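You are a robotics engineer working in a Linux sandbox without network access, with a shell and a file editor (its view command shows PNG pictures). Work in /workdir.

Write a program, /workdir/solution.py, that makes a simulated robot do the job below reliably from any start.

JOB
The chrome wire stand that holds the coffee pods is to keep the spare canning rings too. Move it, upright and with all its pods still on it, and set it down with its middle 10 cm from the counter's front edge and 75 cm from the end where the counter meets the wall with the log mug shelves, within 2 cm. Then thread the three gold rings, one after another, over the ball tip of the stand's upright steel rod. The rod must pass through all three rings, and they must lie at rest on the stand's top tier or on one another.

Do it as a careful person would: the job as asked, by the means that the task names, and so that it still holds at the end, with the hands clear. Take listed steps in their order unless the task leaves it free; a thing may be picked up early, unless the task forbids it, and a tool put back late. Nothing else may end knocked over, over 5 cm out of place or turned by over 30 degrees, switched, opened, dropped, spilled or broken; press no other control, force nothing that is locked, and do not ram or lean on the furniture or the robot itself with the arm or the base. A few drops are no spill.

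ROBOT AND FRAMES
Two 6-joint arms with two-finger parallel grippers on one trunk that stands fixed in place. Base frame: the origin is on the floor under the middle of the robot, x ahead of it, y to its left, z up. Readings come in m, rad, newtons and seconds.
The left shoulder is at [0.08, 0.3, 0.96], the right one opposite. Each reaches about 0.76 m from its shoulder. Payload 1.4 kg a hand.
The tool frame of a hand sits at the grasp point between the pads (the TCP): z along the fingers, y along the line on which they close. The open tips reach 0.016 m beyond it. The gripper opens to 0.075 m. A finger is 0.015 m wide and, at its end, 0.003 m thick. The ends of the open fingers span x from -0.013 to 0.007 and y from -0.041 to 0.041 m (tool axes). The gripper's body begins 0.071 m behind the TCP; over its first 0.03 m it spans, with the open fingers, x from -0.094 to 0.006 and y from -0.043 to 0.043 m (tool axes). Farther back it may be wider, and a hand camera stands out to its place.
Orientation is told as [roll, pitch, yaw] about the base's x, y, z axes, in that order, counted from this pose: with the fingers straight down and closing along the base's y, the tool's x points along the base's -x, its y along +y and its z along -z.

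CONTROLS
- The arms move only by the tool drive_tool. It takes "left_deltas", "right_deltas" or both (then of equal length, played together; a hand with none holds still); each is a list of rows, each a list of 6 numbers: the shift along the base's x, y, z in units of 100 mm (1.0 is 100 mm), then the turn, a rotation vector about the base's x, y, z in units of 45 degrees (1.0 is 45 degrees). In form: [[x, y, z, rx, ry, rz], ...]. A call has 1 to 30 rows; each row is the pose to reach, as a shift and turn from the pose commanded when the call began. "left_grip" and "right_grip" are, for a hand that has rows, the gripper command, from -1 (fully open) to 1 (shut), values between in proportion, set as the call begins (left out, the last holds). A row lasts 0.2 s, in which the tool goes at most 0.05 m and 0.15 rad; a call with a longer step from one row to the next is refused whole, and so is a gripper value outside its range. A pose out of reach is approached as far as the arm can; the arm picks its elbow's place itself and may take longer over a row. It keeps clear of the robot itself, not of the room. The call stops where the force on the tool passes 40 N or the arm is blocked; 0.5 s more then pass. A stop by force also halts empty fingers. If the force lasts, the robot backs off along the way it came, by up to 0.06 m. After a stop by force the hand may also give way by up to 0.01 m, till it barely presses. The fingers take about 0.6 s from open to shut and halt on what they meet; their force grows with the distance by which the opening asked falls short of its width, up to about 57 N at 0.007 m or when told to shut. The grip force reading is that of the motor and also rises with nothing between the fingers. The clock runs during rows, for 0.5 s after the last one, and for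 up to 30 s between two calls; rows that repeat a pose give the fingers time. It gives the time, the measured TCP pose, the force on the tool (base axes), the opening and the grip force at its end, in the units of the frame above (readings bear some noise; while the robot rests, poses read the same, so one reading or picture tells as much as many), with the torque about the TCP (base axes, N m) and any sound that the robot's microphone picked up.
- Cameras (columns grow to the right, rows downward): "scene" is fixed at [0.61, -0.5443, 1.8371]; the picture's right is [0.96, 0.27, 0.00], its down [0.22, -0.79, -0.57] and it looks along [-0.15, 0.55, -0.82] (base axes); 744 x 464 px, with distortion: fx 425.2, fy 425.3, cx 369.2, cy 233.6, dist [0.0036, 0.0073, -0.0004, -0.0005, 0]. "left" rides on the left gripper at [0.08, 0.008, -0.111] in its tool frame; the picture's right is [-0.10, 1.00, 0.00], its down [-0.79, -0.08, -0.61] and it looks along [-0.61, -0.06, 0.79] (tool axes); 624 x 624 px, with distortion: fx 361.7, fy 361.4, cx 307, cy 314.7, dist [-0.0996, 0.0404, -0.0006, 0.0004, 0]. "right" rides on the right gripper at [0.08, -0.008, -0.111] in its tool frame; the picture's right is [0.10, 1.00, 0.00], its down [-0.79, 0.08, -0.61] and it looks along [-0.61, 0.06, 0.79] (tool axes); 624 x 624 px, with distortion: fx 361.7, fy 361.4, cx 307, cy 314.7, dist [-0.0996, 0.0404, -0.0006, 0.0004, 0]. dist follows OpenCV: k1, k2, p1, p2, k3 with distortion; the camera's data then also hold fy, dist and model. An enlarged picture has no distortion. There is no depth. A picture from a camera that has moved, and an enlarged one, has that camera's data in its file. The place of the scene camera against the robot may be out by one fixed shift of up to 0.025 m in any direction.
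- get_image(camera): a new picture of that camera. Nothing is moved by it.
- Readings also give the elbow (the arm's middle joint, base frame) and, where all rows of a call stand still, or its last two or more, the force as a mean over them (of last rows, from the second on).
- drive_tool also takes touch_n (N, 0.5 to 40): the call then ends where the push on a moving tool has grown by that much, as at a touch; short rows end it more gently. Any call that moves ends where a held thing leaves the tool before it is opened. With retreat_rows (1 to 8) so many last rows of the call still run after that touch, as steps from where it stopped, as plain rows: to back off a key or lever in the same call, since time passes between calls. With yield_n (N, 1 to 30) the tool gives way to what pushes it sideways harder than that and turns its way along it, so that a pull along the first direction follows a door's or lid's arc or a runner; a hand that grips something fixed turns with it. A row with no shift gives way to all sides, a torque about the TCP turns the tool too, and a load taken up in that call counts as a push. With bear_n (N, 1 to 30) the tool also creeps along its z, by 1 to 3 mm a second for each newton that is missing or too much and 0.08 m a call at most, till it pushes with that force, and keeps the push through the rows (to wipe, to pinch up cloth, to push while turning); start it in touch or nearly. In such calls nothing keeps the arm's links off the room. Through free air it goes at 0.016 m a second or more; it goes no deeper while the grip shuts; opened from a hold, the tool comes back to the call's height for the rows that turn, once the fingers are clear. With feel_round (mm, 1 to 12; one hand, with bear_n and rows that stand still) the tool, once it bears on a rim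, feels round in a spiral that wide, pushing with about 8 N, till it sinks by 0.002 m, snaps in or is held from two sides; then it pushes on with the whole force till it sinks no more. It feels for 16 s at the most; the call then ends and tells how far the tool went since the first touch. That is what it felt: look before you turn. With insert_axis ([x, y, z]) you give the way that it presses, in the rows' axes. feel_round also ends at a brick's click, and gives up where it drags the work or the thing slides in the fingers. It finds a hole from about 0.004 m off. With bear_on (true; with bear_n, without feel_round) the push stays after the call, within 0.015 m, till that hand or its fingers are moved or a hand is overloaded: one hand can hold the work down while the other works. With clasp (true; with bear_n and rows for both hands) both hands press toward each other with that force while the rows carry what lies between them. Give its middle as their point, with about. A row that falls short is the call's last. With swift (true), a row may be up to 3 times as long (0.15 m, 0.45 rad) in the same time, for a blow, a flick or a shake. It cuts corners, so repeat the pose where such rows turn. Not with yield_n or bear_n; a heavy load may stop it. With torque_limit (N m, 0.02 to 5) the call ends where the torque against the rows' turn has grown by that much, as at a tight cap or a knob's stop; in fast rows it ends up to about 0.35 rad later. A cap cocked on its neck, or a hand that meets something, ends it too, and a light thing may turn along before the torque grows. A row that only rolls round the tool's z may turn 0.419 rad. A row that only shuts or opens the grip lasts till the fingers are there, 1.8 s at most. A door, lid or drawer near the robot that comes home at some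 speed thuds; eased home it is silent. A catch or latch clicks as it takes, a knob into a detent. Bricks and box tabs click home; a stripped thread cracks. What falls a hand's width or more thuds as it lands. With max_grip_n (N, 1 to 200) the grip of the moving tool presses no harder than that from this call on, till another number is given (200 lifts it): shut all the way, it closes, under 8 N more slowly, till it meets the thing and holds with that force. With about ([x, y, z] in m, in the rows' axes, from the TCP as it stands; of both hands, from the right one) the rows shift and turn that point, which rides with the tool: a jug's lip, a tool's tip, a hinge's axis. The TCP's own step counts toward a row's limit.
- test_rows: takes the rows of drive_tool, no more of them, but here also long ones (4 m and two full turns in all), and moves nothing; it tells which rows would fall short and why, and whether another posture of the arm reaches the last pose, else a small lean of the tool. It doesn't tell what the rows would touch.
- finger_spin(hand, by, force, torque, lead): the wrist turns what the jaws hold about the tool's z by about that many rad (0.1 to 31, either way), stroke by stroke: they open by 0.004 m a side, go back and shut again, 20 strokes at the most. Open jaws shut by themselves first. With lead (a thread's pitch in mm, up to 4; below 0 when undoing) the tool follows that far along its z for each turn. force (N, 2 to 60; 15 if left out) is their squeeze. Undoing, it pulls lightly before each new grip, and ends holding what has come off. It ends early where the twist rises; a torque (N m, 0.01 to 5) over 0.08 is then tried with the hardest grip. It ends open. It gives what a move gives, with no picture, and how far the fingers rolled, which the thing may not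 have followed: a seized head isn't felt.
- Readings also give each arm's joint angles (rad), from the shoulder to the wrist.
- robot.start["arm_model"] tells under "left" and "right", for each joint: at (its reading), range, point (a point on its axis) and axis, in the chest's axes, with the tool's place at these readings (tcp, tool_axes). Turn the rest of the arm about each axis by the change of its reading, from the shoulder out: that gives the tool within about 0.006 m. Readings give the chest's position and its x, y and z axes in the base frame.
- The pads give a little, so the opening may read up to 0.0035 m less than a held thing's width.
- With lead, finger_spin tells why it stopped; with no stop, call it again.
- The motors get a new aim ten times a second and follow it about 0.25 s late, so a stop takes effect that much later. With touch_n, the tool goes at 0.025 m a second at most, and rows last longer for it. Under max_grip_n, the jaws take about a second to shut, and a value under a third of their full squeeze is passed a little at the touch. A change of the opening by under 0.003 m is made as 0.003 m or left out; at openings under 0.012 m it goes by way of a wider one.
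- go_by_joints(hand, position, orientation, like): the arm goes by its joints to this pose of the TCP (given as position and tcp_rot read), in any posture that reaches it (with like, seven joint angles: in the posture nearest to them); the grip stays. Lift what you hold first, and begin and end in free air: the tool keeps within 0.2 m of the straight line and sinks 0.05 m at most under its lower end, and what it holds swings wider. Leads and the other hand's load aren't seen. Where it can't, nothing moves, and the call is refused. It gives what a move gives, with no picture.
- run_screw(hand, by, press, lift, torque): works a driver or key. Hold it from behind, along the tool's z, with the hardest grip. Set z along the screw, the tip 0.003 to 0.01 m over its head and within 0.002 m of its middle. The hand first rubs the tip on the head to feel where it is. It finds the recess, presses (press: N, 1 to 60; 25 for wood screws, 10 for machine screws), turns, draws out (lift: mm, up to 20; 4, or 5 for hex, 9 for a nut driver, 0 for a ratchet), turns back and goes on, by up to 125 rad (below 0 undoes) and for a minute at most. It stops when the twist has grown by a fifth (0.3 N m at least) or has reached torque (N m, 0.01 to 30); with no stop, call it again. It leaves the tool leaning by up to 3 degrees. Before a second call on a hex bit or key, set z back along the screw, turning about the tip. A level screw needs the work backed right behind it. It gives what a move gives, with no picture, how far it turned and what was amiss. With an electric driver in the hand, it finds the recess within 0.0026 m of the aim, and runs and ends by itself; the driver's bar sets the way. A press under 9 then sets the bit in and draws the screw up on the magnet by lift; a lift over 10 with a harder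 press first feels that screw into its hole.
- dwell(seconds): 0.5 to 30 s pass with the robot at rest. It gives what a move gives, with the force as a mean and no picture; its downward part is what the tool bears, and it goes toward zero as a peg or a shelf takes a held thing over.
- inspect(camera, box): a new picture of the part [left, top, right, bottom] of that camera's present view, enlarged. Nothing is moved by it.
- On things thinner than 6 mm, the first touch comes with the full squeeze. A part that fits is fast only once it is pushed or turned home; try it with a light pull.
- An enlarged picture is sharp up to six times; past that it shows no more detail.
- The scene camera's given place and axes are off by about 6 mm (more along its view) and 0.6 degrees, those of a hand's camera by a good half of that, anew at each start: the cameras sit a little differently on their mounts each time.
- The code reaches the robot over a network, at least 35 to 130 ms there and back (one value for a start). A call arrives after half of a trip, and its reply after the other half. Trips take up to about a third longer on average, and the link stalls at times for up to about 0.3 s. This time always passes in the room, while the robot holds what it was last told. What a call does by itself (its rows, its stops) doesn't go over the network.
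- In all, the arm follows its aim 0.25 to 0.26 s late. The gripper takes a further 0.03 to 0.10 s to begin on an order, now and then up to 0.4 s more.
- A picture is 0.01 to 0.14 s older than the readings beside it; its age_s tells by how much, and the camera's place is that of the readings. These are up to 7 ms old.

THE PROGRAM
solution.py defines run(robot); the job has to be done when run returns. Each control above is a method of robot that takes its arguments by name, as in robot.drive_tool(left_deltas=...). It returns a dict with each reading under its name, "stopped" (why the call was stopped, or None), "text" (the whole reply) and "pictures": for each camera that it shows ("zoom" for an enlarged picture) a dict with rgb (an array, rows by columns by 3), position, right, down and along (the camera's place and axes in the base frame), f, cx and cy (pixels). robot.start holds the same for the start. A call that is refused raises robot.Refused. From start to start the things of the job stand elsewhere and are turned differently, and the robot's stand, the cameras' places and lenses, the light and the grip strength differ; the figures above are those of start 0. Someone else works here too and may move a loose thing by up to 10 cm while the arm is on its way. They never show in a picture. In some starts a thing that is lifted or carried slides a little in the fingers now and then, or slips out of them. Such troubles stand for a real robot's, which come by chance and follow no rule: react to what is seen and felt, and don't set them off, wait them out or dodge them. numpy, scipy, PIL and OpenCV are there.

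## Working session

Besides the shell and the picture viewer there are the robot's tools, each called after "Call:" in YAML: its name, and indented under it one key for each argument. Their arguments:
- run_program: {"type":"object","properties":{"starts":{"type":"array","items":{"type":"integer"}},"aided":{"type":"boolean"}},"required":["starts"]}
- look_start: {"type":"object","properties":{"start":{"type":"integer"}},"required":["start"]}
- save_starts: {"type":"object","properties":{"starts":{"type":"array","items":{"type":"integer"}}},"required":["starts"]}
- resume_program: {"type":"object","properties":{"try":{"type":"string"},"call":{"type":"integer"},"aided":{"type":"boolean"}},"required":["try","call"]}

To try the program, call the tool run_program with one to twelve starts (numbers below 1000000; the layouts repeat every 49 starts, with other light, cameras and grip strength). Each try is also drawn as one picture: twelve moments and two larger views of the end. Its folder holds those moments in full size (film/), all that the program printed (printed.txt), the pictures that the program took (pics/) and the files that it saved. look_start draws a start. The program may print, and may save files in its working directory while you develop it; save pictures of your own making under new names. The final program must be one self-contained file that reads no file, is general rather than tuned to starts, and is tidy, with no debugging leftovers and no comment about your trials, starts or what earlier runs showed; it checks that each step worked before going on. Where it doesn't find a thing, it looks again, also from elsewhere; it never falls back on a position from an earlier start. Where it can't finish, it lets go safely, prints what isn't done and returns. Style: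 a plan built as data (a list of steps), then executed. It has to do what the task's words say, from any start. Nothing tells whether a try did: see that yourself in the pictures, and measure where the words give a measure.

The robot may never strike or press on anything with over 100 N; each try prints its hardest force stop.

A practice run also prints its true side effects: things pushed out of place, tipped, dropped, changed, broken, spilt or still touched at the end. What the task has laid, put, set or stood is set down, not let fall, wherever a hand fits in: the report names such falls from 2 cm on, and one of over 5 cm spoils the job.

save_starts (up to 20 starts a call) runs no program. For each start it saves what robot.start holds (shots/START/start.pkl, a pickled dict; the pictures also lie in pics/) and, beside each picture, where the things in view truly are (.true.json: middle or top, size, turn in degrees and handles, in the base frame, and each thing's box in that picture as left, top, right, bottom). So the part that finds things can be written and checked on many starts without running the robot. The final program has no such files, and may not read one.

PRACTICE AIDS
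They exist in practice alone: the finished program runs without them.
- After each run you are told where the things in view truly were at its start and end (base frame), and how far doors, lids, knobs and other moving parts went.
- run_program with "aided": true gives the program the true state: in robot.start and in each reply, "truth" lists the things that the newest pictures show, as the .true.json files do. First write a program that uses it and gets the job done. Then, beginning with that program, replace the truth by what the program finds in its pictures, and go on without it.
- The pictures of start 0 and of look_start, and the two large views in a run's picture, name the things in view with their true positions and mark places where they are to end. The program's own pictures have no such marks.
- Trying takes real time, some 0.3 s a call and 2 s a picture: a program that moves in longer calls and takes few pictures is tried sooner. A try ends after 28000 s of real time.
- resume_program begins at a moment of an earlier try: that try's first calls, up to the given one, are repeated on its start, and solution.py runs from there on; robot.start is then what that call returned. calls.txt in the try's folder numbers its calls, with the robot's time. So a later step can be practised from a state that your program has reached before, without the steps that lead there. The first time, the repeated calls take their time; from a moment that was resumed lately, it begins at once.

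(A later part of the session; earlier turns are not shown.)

Call:
run_program:
  starts: [36,37,38,39,40,41,42,43,44,45,46,47]

```text
start 36: the program ran to its end; ended at 58 s after 57 calls; force stops 0; side effects: none; picture: runs/038_start36/film.png
truly, at the start (base frame, m): pod stand middle [0.272, 0.634, 1.035], turned 126.0 degrees; coffee counter top [1.219, -0.056, 0.91], turned -45.0 degrees; canning ring middle [0.38, 0.501, 0.917], turned 19.0 degrees; canning ring middle [0.469, 0.405, 0.917], turned -108.0 degrees; canning ring middle [0.725, 0.042, 0.917], turned 8.0 degrees; coffee pod middle [0.228, 0.638, 0.94], turned 128.0 degrees; coffee pod middle [0.267, 0.588, 0.94], turned 128.0 degrees; coffee pod middle [0.278, 0.678, 0.94], turned 127.0 degrees; coffee pod middle [0.317, 0.628, 0.94], turned 127.0 degrees; coffee cabinet left drawer middle [0.371, 0.643, 0.742], slid to 0.0 (shut 0.0, open 0.384); mug middle [0.211, 0.803, 1.345], turned 25.0 degrees
truly, at the end (base frame, m): pod stand middle [0.272, 0.634, 1.035], turned 126.0 degrees; coffee counter top [1.219, -0.056, 0.91], turned -45.0 degrees; canning ring middle [0.38, 0.501, 0.917], turned 19.0 degrees; canning ring middle [0.469, 0.405, 0.917], turned -108.0 degrees; canning ring middle [0.725, 0.042, 0.917], turned 8.0 degrees; coffee pod middle [0.267, 0.588, 0.94], turned 128.0 degrees; coffee pod middle [0.317, 0.628, 0.94], turned 127.0 degrees; coffee pod middle [0.278, 0.678, 0.94], turned 127.0 degrees; creamer canister middle [0.555, 0.527, 1.035], turned 20.0 degrees; coffee cabinet left drawer middle [0.371, 0.643, 0.742], slid to 0.0 (shut 0.0, open 0.384)
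truly, parts that move: coffee cabinet left drawer slides from 0 (shut) to 384 (open) mm: 0 at the start, 0 to 0 on the way, 0 at the end
Not done: find where the counter's front edge meets the wall; line the arms up with the scene camera; see where the stand and the rings are; set the stand down at its new place; look at the rod from close by; thread ring 1; thread ring 2; thread ring 3; see all the pods on the stand

start 37: the program ran to its end; ended at 238 s after 205 calls; force stops 0; side effects: none; picture: runs/038_start37/film.png
truly, at the start (base frame, m): pod stand middle [0.619, 0.39, 1.035], turned -92.0 degrees; canning ring middle [0.503, 0.119, 0.917], turned 26.0 degrees; canning ring middle [0.498, 0.003, 0.917], turned -135.0 degrees; canning ring middle [0.625, -0.452, 0.917], turned 11.0 degrees; coffee pod middle [0.587, 0.359, 0.94], turned -92.0 degrees; coffee pod middle [0.588, 0.422, 0.94], turned -92.0 degrees; coffee pod middle [0.65, 0.358, 0.94], turned -92.0 degrees; coffee pod middle [0.651, 0.421, 0.94], turned -92.0 degrees; coffee cabinet right drawer middle [0.667, -0.274, 0.742], slid to 0.0 (shut 0.0, open 0.384); coffee cabinet left drawer middle [0.667, 0.242, 0.742], slid to 0.0 (shut 0.0, open 0.384); creamer canister middle [0.715, 0.03, 1.035], turned -25.0 degrees
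truly, at the end (base frame, m): pod stand middle [0.549, -0.202, 1.035], turned -153.0 degrees; canning ring middle [0.55, -0.206, 1.116], turned -13.0 degrees; canning ring middle [0.549, -0.203, 1.086], turned -163.0 degrees; canning ring middle [0.549, -0.202, 1.101], turned 37.0 degrees; coffee pod middle [0.506, -0.19, 0.94], turned -153.0 degrees; coffee pod middle [0.538, -0.247, 0.94], turned -152.0 degrees; coffee pod middle [0.562, -0.16, 0.94], turned -153.0 degrees; coffee pod middle [0.596, -0.219, 0.94], turned -152.0 degrees; red door curtain middle [0.005, 0.472, 1.195], turned to 0.0 degrees (shut 0.0, open 80.0); back door middle [-0.015, 0.631, 0.861], turned to 0.0 degrees (shut 0.0, open 100.0)
truly, parts that move: coffee cabinet right drawer slides from 0 (shut) to 384 (open) mm: 0 at the start, 0 to 0 on the way, 0 at the end; coffee cabinet left drawer slides from 0 (shut) to 384 (open) mm: 0 at the start, 0 to 0 on the way, 0 at the end; red door curtain turns from 0 (shut) to 80 (open) degrees: 0 at the start, 0 to 0 on the way, 0 at the end; back door turns from 0 (shut) to 100 (open) degrees: 0 at the start, 0 to 0 on the way, 0 at the end; coffee maker lid turns from 0 (shut) to 75 (open) degrees: 54.9 at the start, 54.9 to 54.9 on the way, 54.9 at the end; pendant light switch turns from -25 (shut) to 25 (open) degrees: 25 at the start, 25 to 25 on the way, 25 at the end; ceiling light switch turns from -25 (shut) to 25 (open) degrees: -25 at the start, -25 to -25 on the way, -25 at the end; pod coffee maker small cup button slides from 0 (shut) to 3 (open) mm: -0 at the start, -0 to -0 on the way, -0 at the end
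Done: the stand is at its new place with the three rings on its rod.

start 38: the program ran to its end; ended at 270 s after 239 calls; force stops 0; side effects: none; picture: runs/038_start38/film.png
truly, at the start (base frame, m): pod stand middle [0.644, 0.437, 1.035], turned -173.0 degrees; canning ring middle [0.576, 0.18, 0.917], turned -167.0 degrees; canning ring middle [0.585, -0.032, 0.917], turned 63.0 degrees; canning ring middle [0.597, -0.368, 0.917], turned 76.0 degrees; coffee pod middle [0.617, 0.401, 0.94], turned -173.0 degrees; coffee pod middle [0.608, 0.464, 0.94], turned -173.0 degrees; coffee cabinet right drawer middle [0.667, -0.274, 0.742], slid to 0.0 (shut 0.0, open 0.384); coffee pod middle [0.68, 0.41, 0.94], turned -173.0 degrees; coffee cabinet left drawer middle [0.667, 0.242, 0.742], slid to 0.0 (shut 0.0, open 0.384); coffee pod middle [0.671, 0.473, 0.94], turned -173.0 degrees; creamer canister middle [0.715, 0.03, 1.035], turned -25.0 degrees
truly, at the end (base frame, m): pod stand middle [0.548, -0.198, 1.035], turned 115.0 degrees; canning ring middle [0.553, -0.199, 1.116], turned 155.0 degrees; canning ring middle [0.55, -0.198, 1.086], turned 46.0 degrees; canning ring middle [0.551, -0.2, 1.101], turned 98.0 degrees; coffee pod middle [0.506, -0.183, 0.94], turned 115.0 degrees; coffee pod middle [0.533, -0.24, 0.94], turned 115.0 degrees; coffee pod middle [0.563, -0.155, 0.94], turned 115.0 degrees; back door lever middle [0.298, 0.631, 0.98], turned to -0.0 degrees (shut 0.0, open 45.0); coffee pod middle [0.592, -0.214, 0.94], turned 115.0 degrees; red door curtain middle [0.005, 0.472, 1.195], turned to 0.0 degrees (shut 0.0, open 80.0); back door middle [-0.015, 0.631, 0.861], turned to 0.0 degrees (shut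 0.0, open 100.0); coffee cabinet right drawer middle [0.667, -0.274, 0.742], slid to 0.0 (shut 0.0, open 0.384)
truly, parts that move: coffee cabinet right drawer slides from 0 (shut) to 384 (open) mm: 0 at the start, 0 to 0 on the way, 0 at the end; coffee cabinet left drawer slides from 0 (shut) to 384 (open) mm: 0 at the start, 0 to 0 on the way, 0 at the end; red door curtain turns from 0 (shut) to 80 (open) degrees: 0 at the start, 0 to 0 on the way, 0 at the end; back door turns from 0 (shut) to 100 (open) degrees: 0 at the start, 0 to 0 on the way, 0 at the end; back door lever turns from 0 (shut) to 45 (open) degrees: -0 at the start, -0 to -0 on the way, -0 at the end; coffee maker lid turns from 0 (shut) to 75 (open) degrees: 54.9 at the start, 54.9 to 54.9 on the way, 54.9 at the end; pendant light switch turns from -25 (shut) to 25 (open) degrees: 25 at the start, 25 to 25 on the way, 25 at the end; ceiling light switch turns from -25 (shut) to 25 (open) degrees: -25 at the start, -25 to -25 on the way, -25 at the end
thread ring 3: the ring has been moved
Done: the stand is at its new place with the three rings on its rod.

start 39: the program ran to its end; ended at 223 s after 211 calls; force stops 0; side effects: none; picture: runs/038_start39/film.png
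truly, at the start (base frame, m): pod stand middle [0.592, 0.301, 1.035], turned -175.0 degrees; canning ring middle [0.498, 0.11, 0.917], turned 94.0 degrees; canning ring middle [0.514, -0.029, 0.917], turned 38.0 degrees; canning ring middle [0.54, -0.377, 0.917], turned -177.0 degrees; coffee pod middle [0.557, 0.33, 0.94], turned -175.0 degrees; coffee pod middle [0.563, 0.266, 0.94], turned -175.0 degrees; coffee cabinet right drawer middle [0.667, -0.274, 0.742], slid to 0.0 (shut 0.0, open 0.384); coffee pod middle [0.621, 0.336, 0.94], turned -175.0 degrees; coffee pod middle [0.627, 0.272, 0.94], turned -175.0 degrees; back door lever middle [0.298, 0.631, 0.98], turned to -0.0 degrees (shut 0.0, open 45.0); coffee cabinet left drawer middle [0.667, 0.242, 0.742], slid to 0.0 (shut 0.0, open 0.384)
truly, at the end (base frame, m): pod stand middle [0.545, -0.199, 1.035], turned 133.0 degrees; canning ring middle [0.546, -0.201, 1.116], turned 68.0 degrees; canning ring middle [0.546, -0.2, 1.086], turned 25.0 degrees; canning ring middle [0.545, -0.197, 1.101], turned -160.0 degrees; coffee pod middle [0.501, -0.198, 0.94], turned 133.0 degrees; coffee pod middle [0.545, -0.245, 0.94], turned 133.0 degrees; coffee pod middle [0.547, -0.155, 0.94], turned 133.0 degrees; back door lever middle [0.298, 0.631, 0.98], turned to -0.0 degrees (shut 0.0, open 45.0); coffee pod middle [0.59, -0.2, 0.94], turned 133.0 degrees; red door curtain middle [0.005, 0.472, 1.195], turned to 0.0 degrees (shut 0.0, open 80.0); back door middle [-0.015, 0.631, 0.861], turned to 0.0 degrees (shut 0.0, open 100.0); coffee cabinet right drawer middle [0.667, -0.274, 0.742], slid to 0.0 (shut 0.0, open 0.384)
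truly, parts that move: coffee cabinet right drawer slides from 0 (shut) to 384 (open) mm: 0 at the start, 0 to 0 on the way, 0 at the end; back door lever turns from 0 (shut) to 45 (open) degrees: -0 at the start, -0 to -0 on the way, -0 at the end; coffee cabinet left drawer slides from 0 (shut) to 384 (open) mm: 0 at the start, 0 to 0 on the way, 0 at the end; red door curtain turns from 0 (shut) to 80 (open) degrees: 0 at the start, 0 to 0 on the way, 0 at the end; back door turns from 0 (shut) to 100 (open) degrees: 0 at the start, 0 to 0 on the way, 0 at the end; coffee maker lid turns from 0 (shut) to 75 (open) degrees: 54.9 at the start, 54.9 to 54.9 on the way, 54.9 at the end; pendant light switch turns from -25 (shut) to 25 (open) degrees: 25 at the start, 25 to 25 on the way, 25 at the end; ceiling light switch turns from -25 (shut) to 25 (open) degrees: -25 at the start, -25 to -25 on the way, -25 at the end
Done: the stand is at its new place with the three rings on its rod.

start 40: the program ran to its end; ended at 258 s after 227 calls; force stops 0; side effects: none; picture: runs/038_start40/film.png
truly, at the start (base frame, m): pod stand middle [0.71, 0.455, 1.035], turned 180.0 degrees; canning ring middle [0.587, 0.07, 0.917], turned 14.0 degrees; canning ring middle [0.547, -0.039, 0.917], turned 116.0 degrees; canning ring middle [0.662, -0.365, 0.917], turned 78.0 degrees; coffee cabinet right drawer middle [0.667, -0.274, 0.742], slid to 0.0 (shut 0.0, open 0.384); coffee pod middle [0.679, 0.423, 0.94], turned 180.0 degrees; coffee cabinet left drawer middle [0.667, 0.242, 0.742], slid to 0.0 (shut 0.0, open 0.384); coffee pod middle [0.678, 0.486, 0.94], turned 180.0 degrees; back door lever middle [0.298, 0.631, 0.98], turned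 to -0.0 degrees (shut 0.0, open 45.0); coffee pod middle [0.742, 0.424, 0.94], turned 180.0 degrees; coffee pod middle [0.741, 0.487, 0.94], turned 180.0 degrees; creamer canister middle [0.715, 0.03, 1.035], turned -25.0 degrees
truly, at the end (base frame, m): pod stand middle [0.545, -0.197, 1.035], turned 114.0 degrees; canning ring middle [0.546, -0.197, 1.116], turned -4.0 degrees; canning ring middle [0.545, -0.196, 1.086], turned 100.0 degrees; canning ring middle [0.546, -0.197, 1.101], turned 89.0 degrees; coffee pod middle [0.502, -0.182, 0.94], turned 114.0 degrees; coffee pod middle [0.529, -0.24, 0.94], turned 114.0 degrees; coffee pod middle [0.56, -0.155, 0.94], turned 114.0 degrees; coffee pod middle [0.587, -0.213, 0.94], turned 114.0 degrees; back door lever middle [0.298, 0.631, 0.98], turned to -0.0 degrees (shut 0.0, open 45.0); red door curtain middle [0.005, 0.472, 1.195], turned to 0.0 degrees (shut 0.0, open 80.0); back door middle [-0.015, 0.631, 0.861], turned to 0.0 degrees (shut 0.0, open 100.0); coffee cabinet left drawer middle [0.667, 0.242, 0.742], slid to 0.0 (shut 0.0, open 0.384); coffee cabinet right drawer middle [0.667, -0.274, 0.742], slid to 0.0 (shut 0.0, open 0.384)
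truly, parts that move: coffee cabinet right drawer slides from 0 (shut) to 384 (open) mm: 0 at the start, 0 to 0 on the way, 0 at the end; coffee cabinet left drawer slides from 0 (shut) to 384 (open) mm: 0 at the start, 0 to 0 on the way, 0 at the end; back door lever turns from 0 (shut) to 45 (open) degrees: -0 at the start, -0 to -0 on the way, -0 at the end; red door curtain turns from 0 (shut) to 80 (open) degrees: 0 at the start, 0 to 0 on the way, 0 at the end; back door turns from 0 (shut) to 100 (open) degrees: 0 at the start, 0 to 0 on the way, 0 at the end; coffee maker lid turns from 0 (shut) to 75 (open) degrees: 54.9 at the start, 54.9 to 54.9 on the way, 54.9 at the end; pod coffee maker small cup button slides from 0 (shut) to 3 (open) mm: -0 at the start, -0 to -0 on the way, -0 at the end; ceiling light switch turns from -25 (shut) to 25 (open) degrees: -25 at the start, -25 to -25 on the way, -25 at the end
thread ring 2: the right hand does not see the thing where it was
Done: the stand is at its new place with the three rings on its rod.

start 41: the program ran to its end; ended at 249 s after 225 calls; force stops 0; side effects: none; picture: runs/038_start41/film.png
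truly, at the start (base frame, m): pod stand middle [0.654, 0.317, 1.035], turned -174.0 degrees; canning ring middle [0.601, 0.171, 0.917], turned -112.0 degrees; canning ring middle [0.511, -0.029, 0.917], turned 128.0 degrees; canning ring middle [0.587, -0.371, 0.917], turned -22.0 degrees; coffee pod middle [0.619, 0.345, 0.94], turned -174.0 degrees; coffee pod middle [0.626, 0.282, 0.94], turned -174.0 degrees; coffee pod middle [0.682, 0.352, 0.94], turned -174.0 degrees; coffee pod middle [0.689, 0.289, 0.94], turned -174.0 degrees; coffee cabinet right drawer middle [0.667, -0.274, 0.742], slid to 0.0 (shut 0.0, open 0.384); coffee cabinet left drawer middle [0.667, 0.242, 0.742], slid to 0.0 (shut 0.0, open 0.384); creamer canister middle [0.715, 0.03, 1.035], turned -25.0 degrees
truly, at the end (base frame, m): pod stand middle [0.55, -0.199, 1.035], turned 117.0 degrees; canning ring middle [0.555, -0.199, 1.116], turned -144.0 degrees; canning ring middle [0.553, -0.202, 1.086], turned 114.0 degrees; canning ring middle [0.557, -0.201, 1.101], turned -5.0 degrees; coffee pod middle [0.507, -0.184, 0.94], turned 115.0 degrees; coffee pod middle [0.533, -0.242, 0.94], turned 111.0 degrees; coffee pod middle [0.566, -0.156, 0.94], turned 114.0 degrees; coffee pod middle [0.594, -0.218, 0.94], turned 118.0 degrees; red door curtain middle [0.005, 0.472, 1.195], turned to 0.0 degrees (shut 0.0, open 80.0); back door middle [-0.015, 0.631, 0.861], turned to 0.0 degrees (shut 0.0, open 100.0); coffee cabinet right drawer middle [0.667, -0.274, 0.742], slid to 0.0 (shut 0.0, open 0.384)
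truly, parts that move: coffee cabinet right drawer slides from 0 (shut) to 384 (open) mm: 0 at the start, 0 to 0 on the way, 0 at the end; coffee cabinet left drawer slides from 0 (shut) to 384 (open) mm: 0 at the start, 0 to 0 on the way, 0 at the end; red door curtain turns from 0 (shut) to 80 (open) degrees: 0 at the start, 0 to 0 on the way, 0 at the end; back door turns from 0 (shut) to 100 (open) degrees: 0 at the start, 0 to 0 on the way, 0 at the end; coffee maker lid turns from 0 (shut) to 75 (open) degrees: 54.9 at the start, 54.9 to 54.9 on the way, 54.9 at the end; pod coffee maker small cup button slides from 0 (shut) to 3 (open) mm: -0 at the start, -0 to -0 on the way, -0 at the end; pendant light switch turns from -25 (shut) to 25 (open) degrees: 25 at the start, 25 to 25 on the way, 25 at the end; ceiling light switch turns from -25 (shut) to 25 (open) degrees: -25 at the start, -25 to -25 on the way, -25 at the end
Done: the stand is at its new place with the three rings on its rod.

start 42: the program ran to its end; ended at 285 s after 252 calls; force stops 0; side effects: none; picture: runs/038_start42/film.png
truly, at the start (base frame, m): pod stand middle [0.636, 0.385, 1.035], turned -179.0 degrees; canning ring middle [0.598, 0.115, 0.917], turned 76.0 degrees; canning ring middle [0.494, 0.013, 0.917], turned -15.0 degrees; canning ring middle [0.542, -0.342, 0.917], turned 47.0 degrees; coffee pod middle [0.605, 0.352, 0.94], turned -179.0 degrees; coffee pod middle [0.603, 0.416, 0.94], turned -179.0 degrees; coffee pod middle [0.669, 0.354, 0.94], turned -179.0 degrees; coffee pod middle [0.667, 0.418, 0.94], turned -179.0 degrees; coffee cabinet right drawer middle [0.667, -0.274, 0.742], slid to 0.0 (shut 0.0, open 0.384); coffee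 cabinet left drawer middle [0.667, 0.242, 0.742], slid to 0.0 (shut 0.0, open 0.384); back door lever middle [0.298, 0.631, 0.98], turned to -0.0 degrees (shut 0.0, open 45.0); creamer canister middle [0.715, 0.03, 1.035], turned -25.0 degrees
truly, at the end (base frame, m): pod stand middle [0.545, -0.201, 1.035], turned 120.0 degrees; canning ring middle [0.548, -0.199, 1.116], turned 40.0 degrees; canning ring middle [0.549, -0.2, 1.101], turned -50.0 degrees; canning ring middle [0.547, -0.201, 1.086], turned 72.0 degrees; coffee pod middle [0.502, -0.19, 0.94], turned 120.0 degrees; coffee pod middle [0.534, -0.245, 0.94], turned 120.0 degrees; coffee pod middle [0.556, -0.158, 0.94], turned 120.0 degrees; back door lever middle [0.298, 0.631, 0.98], turned to -0.0 degrees (shut 0.0, open 45.0); coffee pod middle [0.589, -0.212, 0.94], turned 120.0 degrees; red door curtain middle [0.005, 0.472, 1.195], turned to 0.0 degrees (shut 0.0, open 80.0); back door middle [-0.015, 0.631, 0.861], turned to 0.0 degrees (shut 0.0, open 100.0); coffee cabinet right drawer middle [0.667, -0.274, 0.742], slid to 0.0 (shut 0.0, open 0.384)
truly, parts that move: coffee cabinet right drawer slides from 0 (shut) to 384 (open) mm: 0 at the start, 0 to 0 on the way, 0 at the end; coffee cabinet left drawer slides from 0 (shut) to 384 (open) mm: 0 at the start, 0 to 0 on the way, 0 at the end; back door lever turns from 0 (shut) to 45 (open) degrees: -0 at the start, -0 to -0 on the way, -0 at the end; red door curtain turns from 0 (shut) to 80 (open) degrees: 0 at the start, 0 to 0 on the way, 0 at the end; back door turns from 0 (shut) to 100 (open) degrees: 0 at the start, 0 to 0 on the way, 0 at the end; coffee maker lid turns from 0 (shut) to 75 (open) degrees: 54.9 at the start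, 54.9 to 54.9 on the way, 54.9 at the end; pendant light switch turns from -25 (shut) to 25 (open) degrees: 25 at the start, 25 to 25 on the way, 25 at the end; ceiling light switch turns from -25 (shut) to 25 (open) degrees: -25 at the start, -25 to -25 on the way, -25 at the end
thread ring 3: the right hand cannot reach [0.6  0.09 0.95]
Done: the stand is at its new place with the three rings on its rod.

start 43: the program ran to its end; ended at 253 s after 233 calls; force stops 0; side effects: none; picture: runs/038_start43/film.png
truly, at the start (base frame, m): pod stand middle [0.613, 0.393, 1.035], turned 176.0 degrees; canning ring middle [0.535, 0.138, 0.917], turned 46.0 degrees; canning ring middle [0.561, 0.019, 0.917], turned 177.0 degrees; canning ring middle [0.579, -0.454, 0.917], turned 138.0 degrees; coffee pod middle [0.579, 0.363, 0.94], turned 176.0 degrees; coffee pod middle [0.583, 0.427, 0.94], turned 176.0 degrees; coffee pod middle [0.643, 0.359, 0.94], turned 176.0 degrees; coffee pod middle [0.647, 0.423, 0.94], turned 176.0 degrees; coffee cabinet right drawer middle [0.667, -0.274, 0.742], slid to 0.0 (shut 0.0, open 0.384); coffee cabinet left drawer middle [0.667, 0.242, 0.742], slid to 0.0 (shut 0.0, open 0.384); creamer canister middle [0.715, 0.03, 1.035], turned -25.0 degrees
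truly, at the end (base frame, m): pod stand middle [0.548, -0.197, 1.035], turned 115.0 degrees; canning ring middle [0.548, -0.197, 1.116], turned 9.0 degrees; canning ring middle [0.549, -0.197, 1.086], turned 144.0 degrees; canning ring middle [0.548, -0.197, 1.101], turned 175.0 degrees; coffee pod middle [0.506, -0.183, 0.94], turned 115.0 degrees; coffee pod middle [0.533, -0.239, 0.94], turned 116.0 degrees; coffee pod middle [0.563, -0.155, 0.94], turned 115.0 degrees; coffee pod middle [0.591, -0.212, 0.94], turned 115.0 degrees; red door curtain middle [0.005, 0.472, 1.195], turned to 0.0 degrees (shut 0.0, open 80.0); back door middle [-0.015, 0.631, 0.861], turned to 0.0 degrees (shut 0.0, open 100.0)
truly, parts that move: coffee cabinet right drawer slides from 0 (shut) to 384 (open) mm: 0 at the start, 0 to 0 on the way, 0 at the end; coffee cabinet left drawer slides from 0 (shut) to 384 (open) mm: 0 at the start, 0 to 0 on the way, 0 at the end; red door curtain turns from 0 (shut) to 80 (open) degrees: 0 at the start, 0 to 0 on the way, 0 at the end; back door turns from 0 (shut) to 100 (open) degrees: 0 at the start, 0 to 0 on the way, 0 at the end; ceiling light switch turns from -25 (shut) to 25 (open) degrees: -25 at the start, -25 to -25 on the way, -25 at the end; coffee maker lid turns from 0 (shut) to 75 (open) degrees: 54.9 at the start, 54.9 to 54.9 on the way, 54.9 at the end; pendant light switch turns from -25 (shut) to 25 (open) degrees: 25 at the start, 25 to 25 on the way, 25 at the end; pod coffee maker small cup button slides from 0 (shut) to 3 (open) mm: -0 at the start, -0 to -0 on the way, -0 at the end
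thread ring 3: the right hand does not see the thing where it was
Done: the stand is at its new place with the three rings on its rod.

start 44: the program ran to its end; ended at 294 s after 249 calls; force stops 0; side effects: none; picture: runs/038_start44/film.png
truly, at the start (base frame, m): pod stand middle [0.726, 0.424, 1.035], turned 85.0 degrees; canning ring middle [0.576, 0.146, 0.917], turned -24.0 degrees; canning ring middle [0.572, -0.013, 0.917], turned 108.0 degrees; canning ring middle [0.636, -0.361, 0.917], turned 134.0 degrees; coffee cabinet right drawer middle [0.667, -0.274, 0.742], slid to 0.0 (shut 0.0, open 0.384); coffee cabinet left drawer middle [0.667, 0.242, 0.742], slid to 0.0 (shut 0.0, open 0.384); coffee pod middle [0.692, 0.395, 0.94], turned 85.0 degrees; coffee pod middle [0.697, 0.458, 0.94], turned 85.0 degrees; coffee pod middle [0.755, 0.39, 0.94], turned 85.0 degrees; coffee pod middle [0.76, 0.453, 0.94], turned 85.0 degrees; creamer canister middle [0.715, 0.03, 1.035], turned -25.0 degrees
truly, at the end (base frame, m): pod stand middle [0.548, -0.191, 1.035], turned 23.0 degrees; canning ring middle [0.549, -0.189, 1.116], turned -65.0 degrees; canning ring middle [0.547, -0.19, 1.086], turned 84.0 degrees; canning ring middle [0.55, -0.188, 1.101], turned 165.0 degrees; coffee pod middle [0.506, -0.175, 0.94], turned 23.0 degrees; coffee pod middle [0.531, -0.233, 0.94], turned 23.0 degrees; coffee pod middle [0.564, -0.149, 0.94], turned 23.0 degrees; coffee pod middle [0.589, -0.208, 0.94], turned 23.0 degrees; red door curtain middle [0.005, 0.472, 1.195], turned to 0.0 degrees (shut 0.0, open 80.0); back door middle [-0.015, 0.631, 0.861], turned to 0.0 degrees (shut 0.0, open 100.0)
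truly, parts that move: coffee cabinet right drawer slides from 0 (shut) to 384 (open) mm: 0 at the start, 0 to 0 on the way, 0 at the end; coffee cabinet left drawer slides from 0 (shut) to 384 (open) mm: 0 at the start, 0 to 0 on the way, 0 at the end; red door curtain turns from 0 (shut) to 80 (open) degrees: 0 at the start, 0 to 0 on the way, 0 at the end; back door turns from 0 (shut) to 100 (open) degrees: 0 at the start, 0 to 0 on the way, 0 at the end; coffee maker lid turns from 0 (shut) to 75 (open) degrees: 54.9 at the start, 54.9 to 54.9 on the way, 54.9 at the end; pod coffee maker small cup button slides from 0 (shut) to 3 (open) mm: -0 at the start, -0 to -0 on the way, -0 at the end; pod coffee maker large cup button slides from 0 (shut) to 3 (open) mm: -0 at the start, -0 to -0 on the way, -0 at the end; ceiling light switch turns from -25 (shut) to 25 (open) degrees: -25 at the start, -25 to -25 on the way, -25 at the end
thread ring 3: the ring is not to be seen in the hand
Done: the stand is at its new place with the three rings on its rod.

start 45: the program ran to its end; ended at 249 s after 225 calls; force stops 0; side effects: none; picture: runs/038_start45/film.png
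truly, at the start (base frame, m): pod stand middle [0.613, 0.407, 1.035], turned 88.0 degrees; canning ring middle [0.565, 0.243, 0.917], turned 38.0 degrees; canning ring middle [0.563, 0.07, 0.917], turned -179.0 degrees; canning ring middle [0.55, -0.352, 0.917], turned -25.0 degrees; coffee pod middle [0.581, 0.376, 0.94], turned 88.0 degrees; coffee pod middle [0.582, 0.439, 0.94], turned 88.0 degrees; coffee pod middle [0.644, 0.375, 0.94], turned 88.0 degrees; coffee pod middle [0.645, 0.438, 0.94], turned 88.0 degrees; coffee cabinet left drawer middle [0.667, 0.292, 0.742], slid to 0.0 (shut 0.0, open 0.384); coffee cabinet right drawer middle [0.667, -0.224, 0.742], slid to 0.0 (shut 0.0, open 0.384); creamer canister middle [0.715, 0.08, 1.035], turned -25.0 degrees
truly, at the end (base frame, m): pod stand middle [0.545, -0.15, 1.035], turned 29.0 degrees; canning ring middle [0.551, -0.146, 1.116], turned -4.0 degrees; canning ring middle [0.549, -0.146, 1.101], turned 159.0 degrees; canning ring middle [0.547, -0.147, 1.086], turned -8.0 degrees; coffee pod middle [0.502, -0.138, 0.94], turned 29.0 degrees; coffee pod middle [0.534, -0.193, 0.94], turned 29.0 degrees; coffee pod middle [0.557, -0.106, 0.94], turned 29.0 degrees; coffee pod middle [0.589, -0.161, 0.94], turned 29.0 degrees; red door curtain middle [0.005, 0.522, 1.195], turned to 0.0 degrees (shut 0.0, open 80.0); coffee cabinet left drawer middle [0.667, 0.292, 0.742], slid to 0.0 (shut 0.0, open 0.384)
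truly, parts that move: coffee cabinet left drawer slides from 0 (shut) to 384 (open) mm: 0 at the start, 0 to 0 on the way, 0 at the end; coffee cabinet right drawer slides from 0 (shut) to 384 (open) mm: 0 at the start, 0 to 0 on the way, 0 at the end; red door curtain turns from 0 (shut) to 80 (open) degrees: 0 at the start, 0 to 0 on the way, 0 at the end; back door lever turns from 0 (shut) to 45 (open) degrees: -0 at the start, -0 to -0 on the way, -0 at the end; coffee maker lid turns from 0 (shut) to 75 (open) degrees: 54.9 at the start, 54.9 to 54.9 on the way, 54.9 at the end; pendant light switch turns from -25 (shut) to 25 (open) degrees: 25 at the start, 25 to 25 on the way, 25 at the end; ceiling light switch turns from -25 (shut) to 25 (open) degrees: -25 at the start, -25 to -25 on the way, -25 at the end; pod coffee maker small cup button slides from 0 (shut) to 3 (open) mm: -0 at the start, -0 to -0 on the way, -0 at the end
Done: the stand is at its new place with the three rings on its rod.

start 46: the program ran to its end; ended at 276 s after 232 calls; force stops 0; side effects: none; picture: runs/038_start46/film.png
truly, at the start (base frame, m): pod stand middle [0.63, 0.418, 1.035], turned 3.0 degrees; canning ring middle [0.559, 0.136, 0.917], turned 39.0 degrees; canning ring middle [0.535, -0.033, 0.917], turned 158.0 degrees; canning ring middle [0.525, -0.355, 0.917], turned 169.0 degrees; coffee pod middle [0.6, 0.384, 0.94], turned 3.0 degrees; coffee pod middle [0.596, 0.448, 0.94], turned 3.0 degrees; coffee pod middle [0.664, 0.388, 0.94], turned 3.0 degrees; coffee pod middle [0.66, 0.452, 0.94], turned 3.0 degrees; coffee cabinet right drawer middle [0.667, -0.274, 0.742], slid to 0.0 (shut 0.0, open 0.384); coffee cabinet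 left drawer middle [0.667, 0.242, 0.742], slid to 0.0 (shut 0.0, open 0.384); creamer canister middle [0.715, 0.03, 1.035], turned -25.0 degrees
truly, at the end (base frame, m): pod stand middle [0.549, -0.197, 1.035], turned -65.0 degrees; canning ring middle [0.556, -0.198, 1.116], turned -9.0 degrees; canning ring middle [0.55, -0.196, 1.101], turned 126.0 degrees; canning ring middle [0.55, -0.196, 1.086], turned -151.0 degrees; coffee pod middle [0.507, -0.183, 0.94], turned -65.0 degrees; coffee pod middle [0.534, -0.241, 0.94], turned -66.0 degrees; coffee pod middle [0.564, -0.155, 0.94], turned -65.0 degrees; coffee pod middle [0.592, -0.212, 0.94], turned -65.0 degrees; red door curtain middle [0.005, 0.472, 1.195], turned to 0.0 degrees (shut 0.0, open 80.0); back door middle [-0.015, 0.631, 0.861], turned to 0.0 degrees (shut 0.0, open 100.0); coffee cabinet right drawer middle [0.667, -0.274, 0.742], slid to 0.0 (shut 0.0, open 0.384)
truly, parts that move: coffee cabinet right drawer slides from 0 (shut) to 384 (open) mm: 0 at the start, 0 to 0 on the way, 0 at the end; coffee cabinet left drawer slides from 0 (shut) to 384 (open) mm: 0 at the start, 0 to 0 on the way, 0 at the end; red door curtain turns from 0 (shut) to 80 (open) degrees: 0 at the start, 0 to 0 on the way, 0 at the end; back door turns from 0 (shut) to 100 (open) degrees: 0 at the start, 0 to 0 on the way, 0 at the end; coffee maker lid turns from 0 (shut) to 75 (open) degrees: 54.9 at the start, 54.9 to 54.9 on the way, 54.9 at the end; pod coffee maker large cup button slides from 0 (shut) to 3 (open) mm: -0 at the start, -0 to -0 on the way, -0 at the end; ceiling light switch turns from -25 (shut) to 25 (open) degrees: -25 at the start, -25 to -25 on the way, -25 at the end
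thread ring 2: the ring has been moved
Done: the stand is at its new place with the three rings on its rod.

start 47: the program ran to its end; ended at 288 s after 260 calls; force stops 0; side effects: none; picture: runs/038_start47/film.png
truly, at the start (base frame, m): pod stand middle [0.661, 0.411, 1.035], turned -180.0 degrees; canning ring middle [0.506, 0.214, 0.917], turned 81.0 degrees; canning ring middle [0.526, 0.005, 0.917], turned -165.0 degrees; canning ring middle [0.537, -0.325, 0.917], turned 49.0 degrees; coffee pod middle [0.63, 0.379, 0.94], turned -180.0 degrees; coffee pod middle [0.629, 0.442, 0.94], turned -180.0 degrees; coffee cabinet left drawer middle [0.667, 0.292, 0.742], slid to 0.0 (shut 0.0, open 0.384); coffee cabinet right drawer middle [0.667, -0.224, 0.742], slid to 0.0 (shut 0.0, open 0.384); coffee pod middle [0.692, 0.443, 0.94], turned -180.0 degrees; creamer canister middle [0.715, 0.08, 1.035], turned -25.0 degrees
truly, at the end (base frame, m): pod stand middle [0.545, -0.148, 1.035], turned 119.0 degrees; canning ring middle [0.553, -0.148, 1.116], turned 56.0 degrees; canning ring middle [0.551, -0.149, 1.086], turned -179.0 degrees; canning ring middle [0.552, -0.149, 1.101], turned 69.0 degrees; coffee pod middle [0.503, -0.139, 0.94], turned 117.0 degrees; coffee pod middle [0.535, -0.193, 0.94], turned 120.0 degrees; coffee pod middle [0.558, -0.105, 0.94], turned 117.0 degrees; coffee pod middle [0.59, -0.161, 0.94], turned 118.0 degrees; back door lever middle [0.298, 0.681, 0.98], turned to -0.0 degrees (shut 0.0, open 45.0); red door curtain middle [0.005, 0.522, 1.195], turned to 0.0 degrees (shut 0.0, open 80.0); coffee cabinet left drawer middle [0.667, 0.292, 0.742], slid to 0.0 (shut 0.0, open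 0.384)
truly, parts that move: coffee cabinet left drawer slides from 0 (shut) to 384 (open) mm: 0 at the start, 0 to 0 on the way, 0 at the end; coffee cabinet right drawer slides from 0 (shut) to 384 (open) mm: 0 at the start, 0 to 0 on the way, 0 at the end; red door curtain turns from 0 (shut) to 80 (open) degrees: 0 at the start, 0 to 0 on the way, 0 at the end; back door lever turns from 0 (shut) to 45 (open) degrees: -0 at the start, -0 to -0 on the way, -0 at the end; coffee maker lid turns from 0 (shut) to 75 (open) degrees: 54.9 at the start, 54.9 to 54.9 on the way, 54.9 at the end; pod coffee maker small cup button slides from 0 (shut) to 3 (open) mm: -0 at the start, -0 to -0 on the way, -0 at the end; pendant light switch turns from -25 (shut) to 25 (open) degrees: 25 at the start, 25 to 25 on the way, 25 at the end; ceiling light switch turns from -25 (shut) to 25 (open) degrees: -25 at the start, -25 to -25 on the way, -25 at the end
set the stand down at its new place: the left arm was stopped on its way
Done: the stand is at its new place with the three rings on its rod.
```

View /workdir/runs/038_start36/film.png

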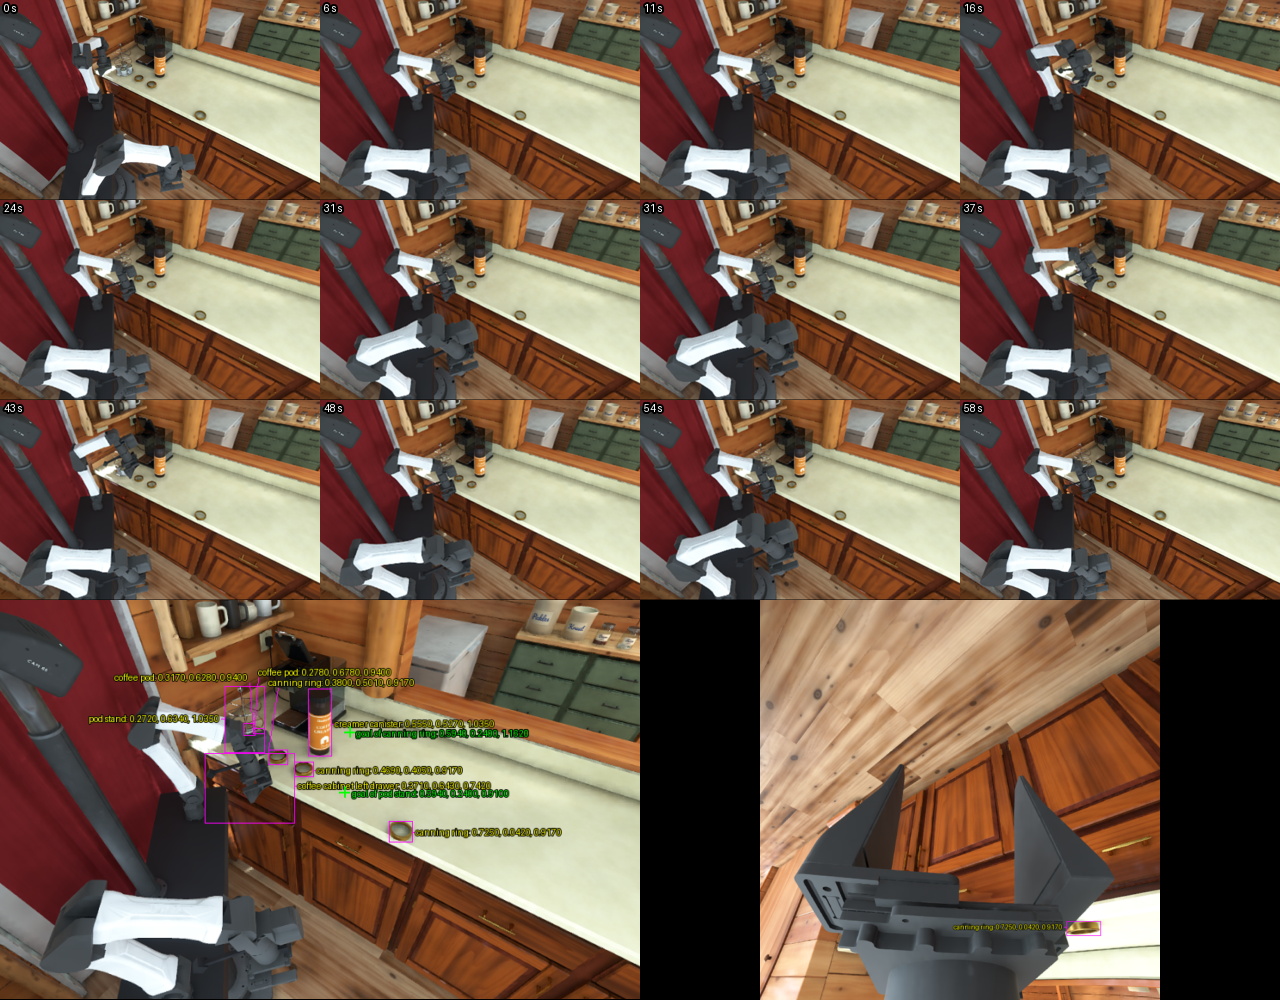

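```bash
cd /workdir; ls runs/038_start36 runs/038_start36/pics | head -80; cat runs/038_start36/calls.txt | cut -c1-200 | head -70
```

```text
runs/038_start36:
calls.txt
film
film.png
pics
printed.txt
solution.py

runs/038_start36/pics:
000_left.json
000_left.png
000_right.json
000_right.png
000_scene.json
000_scene.png
006_zoom.json
006_zoom.png
007_zoom.json
007_zoom.png
008_zoom.json
008_zoom.png
009_zoom.json
009_zoom.png
010_zoom.json
010_zoom.png
011_zoom.json
011_zoom.png
012_zoom.json
012_zoom.png
013_zoom.json
013_zoom.png
014_zoom.json
014_zoom.png
015_zoom.json
015_zoom.png
017_zoom.json
017_zoom.png
018_zoom.json
018_zoom.png
022_zoom.json
022_zoom.png
023_zoom.json
023_zoom.png
024_zoom.json
024_zoom.png
026_zoom.json
026_zoom.png
027_zoom.json
027_zoom.png
028_zoom.json
028_zoom.png
033_zoom.json
033_zoom.png
034_zoom.json
034_zoom.png
035_zoom.json
035_zoom.png
038_zoom.json
038_zoom.png
039_zoom.json
039_zoom.png
040_zoom.json
040_zoom.png
042_zoom.json
042_zoom.png
046_zoom.json
046_zoom.png
047_zoom.json
047_zoom.png
048_zoom.json
048_zoom.png
051_zoom.json
051_zoom.png
052_zoom.json
052_zoom.png
053_zoom.json
053_zoom.png
058_zoom.json
058_zoom.png
059_zoom.json
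1 3.2 s drive_tool
2 3.9 s go_by_joints
3 6.3 s drive_tool
4 7.0 s go_by_joints
5 7.1 s inspect
6 7.8 s inspect
7 8.6 s inspect
8 9.2 s inspect
9 9.6 s inspect
10 10.4 s inspect
11 10.8 s inspect
12 10.9 s inspect
13 11.1 s inspect
14 11.4 s inspect
15 11.6 s inspect
16 11.9 s inspect
17 14.2 s drive_tool
18 16.4 s drive_tool
19 16.4 s inspect
20 17.1 s inspect
21 17.2 s inspect
22 19.9 s drive_tool
23 19.9 s inspect
24 20.6 s inspect
25 20.7 s inspect
26 23.7 s drive_tool
27 25.2 s drive_tool
28 27.4 s drive_tool
29 27.4 s inspect
30 28.0 s inspect
31 28.1 s inspect
32 31.0 s drive_tool
33 31.0 s inspect
34 31.8 s inspect
35 31.8 s inspect
36 34.8 s drive_tool
37 34.8 s inspect
38 37.1 s drive_tool
39 39.3 s drive_tool
40 39.4 s inspect
41 40.0 s inspect
42 40.0 s inspect
43 43.0 s drive_tool
44 43.0 s inspect
45 43.8 s inspect
46 43.8 s inspect
47 46.8 s drive_tool
48 48.3 s drive_tool
49 50.5 s drive_tool
50 50.5 s inspect
51 51.2 s inspect
52 51.3 s inspect
53 54.0 s drive_tool
54 54.1 s inspect
55 54.7 s inspect
56 54.8 s inspect
57 57.7 s drive_tool
```

```bash
cd /workdir; cat runs/038_start36/pics/000_scene.json; echo; cat runs/038_start37/pics/000_scene.json; echo; ls dev; ls shots | tr '\n' ' '; cat dev/src/dbg.py
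```

```text
{"position": [0.3274, -0.6004, 1.7316], "right": [0.9815, -0.1914, 0.0], "down": [-0.135, -0.6924, -0.7088], "along": [0.1357, 0.6957, -0.7054], "f": 394.9, "cx": 369.2, "cy": 233.6, "fy": 394.9, "dist": [0.0036, 0.0073, -0.0004, -0.0005, 0], "model": "radial", "age_s": 0.095}
{"position": [0.087, -0.8289, 2.1051], "right": [0.8647, -0.5023, 0.0], "down": [-0.377, -0.6489, -0.6609], "along": [0.332, 0.5715, -0.7505], "f": 605.6, "cx": 369.2, "cy": 233.6, "fy": 605.7, "dist": [0.0036, 0.0073, -0.0004, -0.0005, 0], "model": "radial", "age_s": 0.054}
build.sh
cal.pkl
camerr.py
common.py
crops.py
e1.py
e2.py
e3.py
fin.py
final.py
fr.py
hand.py
heldset.pkl
lib0.py
m.png
m0.png
m1.png
m2.png
m2.py
mont.py
o1.txt
o2.txt
pl.py
podset.pkl
r1.py
raw.py
reach.py
replay.py
ringset.pkl
scan.py
shape0.py
sightset.pkl
src
src_v13
src_v16
src_v22
src_v30
src_v33
src_v34
src_v37
st.py
standset.pkl
sub.py
t1.py
t10.py
t11.py
t12.py
t13.py
t14.py
t15.py
t16.py
t17.py
t18.py
t2.py
t20.py
t21.py
t22.py
t23.py
t24.py
t25.py
t26.py
t27.py
t28.py
t29.py
t3.py
t30.py
t31.py
t32.py
t33.py
t34.py
t35.py
t36.py
t4.py
t5.py
t6.py
t7.py
t8.py
t9.py
tab.py
tr.sh
tri.py
vt.py
w1.py
w2.py
w3.py
w4.py
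w5.py
w6.py
w7.py
w8.py
w9.py
wallset.pkl
x1.py
x2.py
x_exp.py
0 1 10 11 12 13 14 15 16 17 18 19 2 20 21 22 23 24 25 26 27 28 29 3 30 31 32 33 34 35 4 5 6 7 8 9 

class Spy:
    def __init__(s, robot):
        s.r = robot; s.start = robot.start; s.Refused = robot.Refused; s.log = []; s.n = 0; s.out = open('trace.txt', 'w')
        s.state = {k: v for k, v in robot.start.items() if k not in ('pictures', 'truth', 'text')}
        s.truth = robot.start.get('truth'); s.known = {}; s.cmd = {}
        s.log.append(dict(cam='start', state=dict(s.state), truth=s.truth, pics={c: {k: v for k, v in p.items() if k != 'rgb'} for c, p in robot.start['pictures'].items()}))
        s.state.pop('arm_model')
    def say(s, *a): print(*a, file=s.out, flush=True)
    def where(s):
        import sys
        f = sys._getframe(); n = []
        while f:
            if isinstance(f.f_locals.get('self'), Job) and f.f_code.co_name[0] != '<': n.append(f.f_code.co_name)
            f = f.f_back
        return n
    def __getattr__(s, name):
        def call(**kw):
            r = getattr(s.r, name)(**kw); s.n += 1; w = s.where() or ['']
            s.state.update({k: v for k, v in r.items() if k not in ('pictures', 'truth', 'text')})
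            if r.get('pictures'):
                s.truth = r.get('truth')
                p = dict(list(r['pictures'].values())[0]); p['rgb'] = cv2.imencode('.webp', p['rgb'][:, :, ::-1], [cv2.IMWRITE_WEBP_QUALITY, 95])[1]
                s.log.append(dict(cam=kw['camera'], box=kw.get('box'), tag='<'.join(w[:2]), pic=p, truth=s.truth, state=dict(s.state), call=s.n, extra={'marks': [], 'fits': []}))
                tr = [(o['name'][:5], o['centre'], o['tilt']) for o in s.truth or [] if o['name'] in ('pod stand', 'canning ring')]
                new = [t for t in tr if str(t) not in s.known]
                s.known.update({str(t): 1 for t in tr})
                s.say(f"[{s.n}] PIC {len(s.log)-1} {kw['camera']} {s.log[-1]['tag']}", new or '')
            elif name == 'go_by_joints':
                s.cmd[kw['hand']] = (np.array(kw['position']), Rotation.from_euler('xyz', kw['orientation']).as_matrix() @ FINGERS_DOWN)
                h = kw['hand']; a = Rotation.from_euler('xyz', r[h + '_tcp_rot']).as_matrix() @ FINGERS_DOWN
                if r['stopped']: s.say(f"[{s.n}] joints STOP", r['stopped'])
                elif 'stand' in w[0] and w[0] != 'take_stand': s.say(f"[{s.n}] j {w[0]} {(np.array(r[h+'_position'])*1000).round().astype(int)} t{np.degrees(np.arctan2(-a[2,0],-a[2,2])):.0f} g{r[h+'_finger_gap']*1000:.1f} m{np.linalg.norm(np.array(kw['position']) - r[h + '_position']) * 1000:.0f}")
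            elif name == 'drive_tool':
                h = 'left' if 'left_deltas' in kw else 'right'
                extra = [l for l in r['text'].split('\n') if not l.startswith(('left_', 'right_', 'chest', 'time', 'left joints', 'right joints', 'stops so far', 'stopped in'))]
                a = Rotation.from_euler('xyz', r[h + '_tcp_rot']).as_matrix() @ FINGERS_DOWN
                row = np.array(kw[h + '_deltas'][-1]); c = s.cmd.get(h, (np.array(r[h + '_position']), a)); c = (c[0] + 0.1 * row[:3], turn(row[3:] * np.pi / 4) @ c[1])
                miss = f"m{np.linalg.norm(c[0] - r[h + '_position']) * 1000:.0f}/{np.degrees(np.linalg.norm(rotvec_of(c[1] @ a.T))):.0f}"
                import sys
                arm = sys._getframe(1).f_locals.get('self')
                if isinstance(arm, Arm) and arm.load:
                    qm = arm.solve(np.array(r[h + '_position']), a, arm.q)[0]; miss += f" w{(arm.solve(*c, qm)[0] - qm)[3]:.3f} L{arm.load:.1f}"
                s.cmd[h] = (np.array(r[h + '_position']), a) if r['stopped'] else c
                s.say(f"[{s.n}] t={r['time_s']} {w[0]} {h[0]} n={len(kw[h+'_deltas'])} {(np.array(r[h+'_position'])*1000).round().astype(int)} t{np.degrees(np.arctan2(-a[2,0],-a[2,2])):.0f} y{np.degrees(np.arctan2(-a[0,1],a[1,1])):.0f} g{r[h+'_finger_gap']*1000:.1f} F{np.round(r[h+'_contact_force']).astype(int)} {miss}", ('STOP ' + r['stopped'][11:70]) if r['stopped'] else '', extra or '')
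            return r
        return call


_locate = locate
def locate(view, outline, guess, spread, lean=0.0, axes=LEVEL):
    s = _locate(view, outline, guess, spread, lean, axes); e = SPY.log[-1]
    e['extra']['marks'].append((view.project(placed(outline, view, s.place, s.axes)[0]).astype(np.float32), (255, 255, 0) if not e['extra']['marks'] else (255, 0, 255)))
    e['extra']['fits'].append((outline.__name__, guess, spread, lean, axes, tuple(s))); e['extra']['pose'] = (view.eye, view.axes)
    name = {'stand_outline': 'pod stand', 'tip_outline': 'pod stand', 'ring_outline': 'canning ring', 'canister_outline': 'creamer canister'}[outline.__name__]
    c = s.place + (0 if name == 'canning ring' else 0.125 * s.axes[:, 2])
    T = [np.array(o['centre']) for o in SPY.truth or [] if o['name'] == name]
    err = ((c - min(T, key=lambda q: np.linalg.norm(q - c))) * 1000).round().astype(int) if T else ''
    SPY.say(f"     {outline.__name__[:5]} {s.score:.2f} {(s.place*1000).round().astype(int)} d{((s.place-guess)*1000).round().astype(int)} lean{np.degrees(s.axes[:2,2]).round(1)} err{err}")
    return s


_find_wall = find_wall
def find_wall(view, colour, near, along):
    r = _find_wall(view, colour, near, along); SPY.say('     WALL', (r[0] * 1000).round(), along.round(3), round(r[1], 2)); SPY.log[-1]['extra']['pose'] = (view.eye, view.axes)
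    SPY.log[-1]['extra']['marks'].append((view.project(np.vstack([line(r[0] + TRIM_DEPTH * along + z * UP, r[0] + TRIM_DEPTH * along + z * UP + .26 * np.cross(UP, along), 30) for z in TRIM_HEIGHTS] + [line(r[0], r[0] + .4 * along, 40)])[:, :3]), (255, 255, 0)))
    return r


_count_pods = count_pods
def count_pods(view, stand):
    n = _count_pods(view, stand); SPY.say('     PODS', n); return n


_run = run
def run(robot):
    import pickle, builtins, time
    global SPY, print
    SPY = Spy(robot); t0 = time.process_time()
    def print(*a, **k):
        builtins.print(*a, **k)
        if 'file' not in k: SPY.say('!!!', *a)
    np.set_printoptions(precision=4, suppress=True, linewidth=200)
    try: _run(SPY)
    finally:
        SPY.say('END calls', SPY.n, 'pics', len(SPY.log), 'cpu', round(time.process_time() - t0))
        pickle.dump(SPY.log, open('log.pkl', 'wb'))
```

View /workdir/runs/038_start36/pics/000_scene.png

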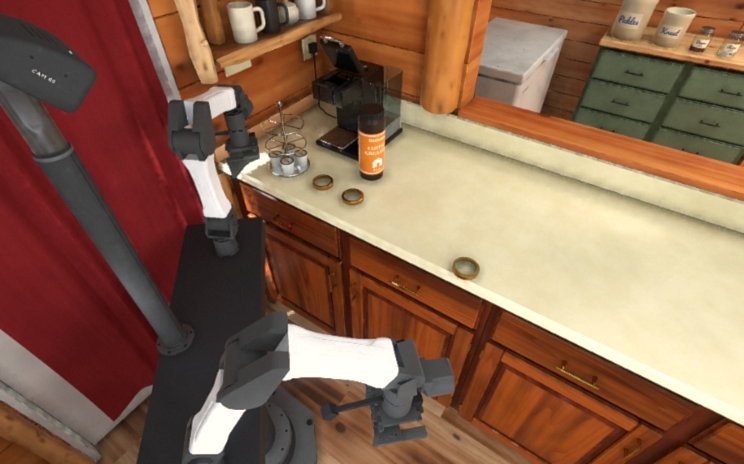

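Call:
save_starts:
  starts: [36,85,134,183,232,281,330,379,428,477,526,575]

```text
shots/36: start.pkl, pics/000_scene.true.json, pics/000_right.true.json, pics/000_left.true.json
shots/85: start.pkl, pics/000_scene.true.json, pics/000_right.true.json, pics/000_left.true.json
start 134: the simulator could not run this start; take another
shots/183: start.pkl, pics/000_scene.true.json, pics/000_right.true.json, pics/000_left.true.json
shots/232: start.pkl, pics/000_scene.true.json, pics/000_right.true.json, pics/000_left.true.json
start 281: the simulator could not run this start; take another
shots/330: start.pkl, pics/000_scene.true.json, pics/000_right.true.json, pics/000_left.true.json
shots/379: start.pkl, pics/000_scene.true.json, pics/000_right.true.json, pics/000_left.true.json
start 428: the simulator could not run this start; take another
shots/477: start.pkl, pics/000_scene.true.json, pics/000_right.true.json, pics/000_left.true.json
shots/526: start.pkl, pics/000_scene.true.json, pics/000_right.true.json, pics/000_left.true.json
start 575: the simulator could not run this start; take another
```

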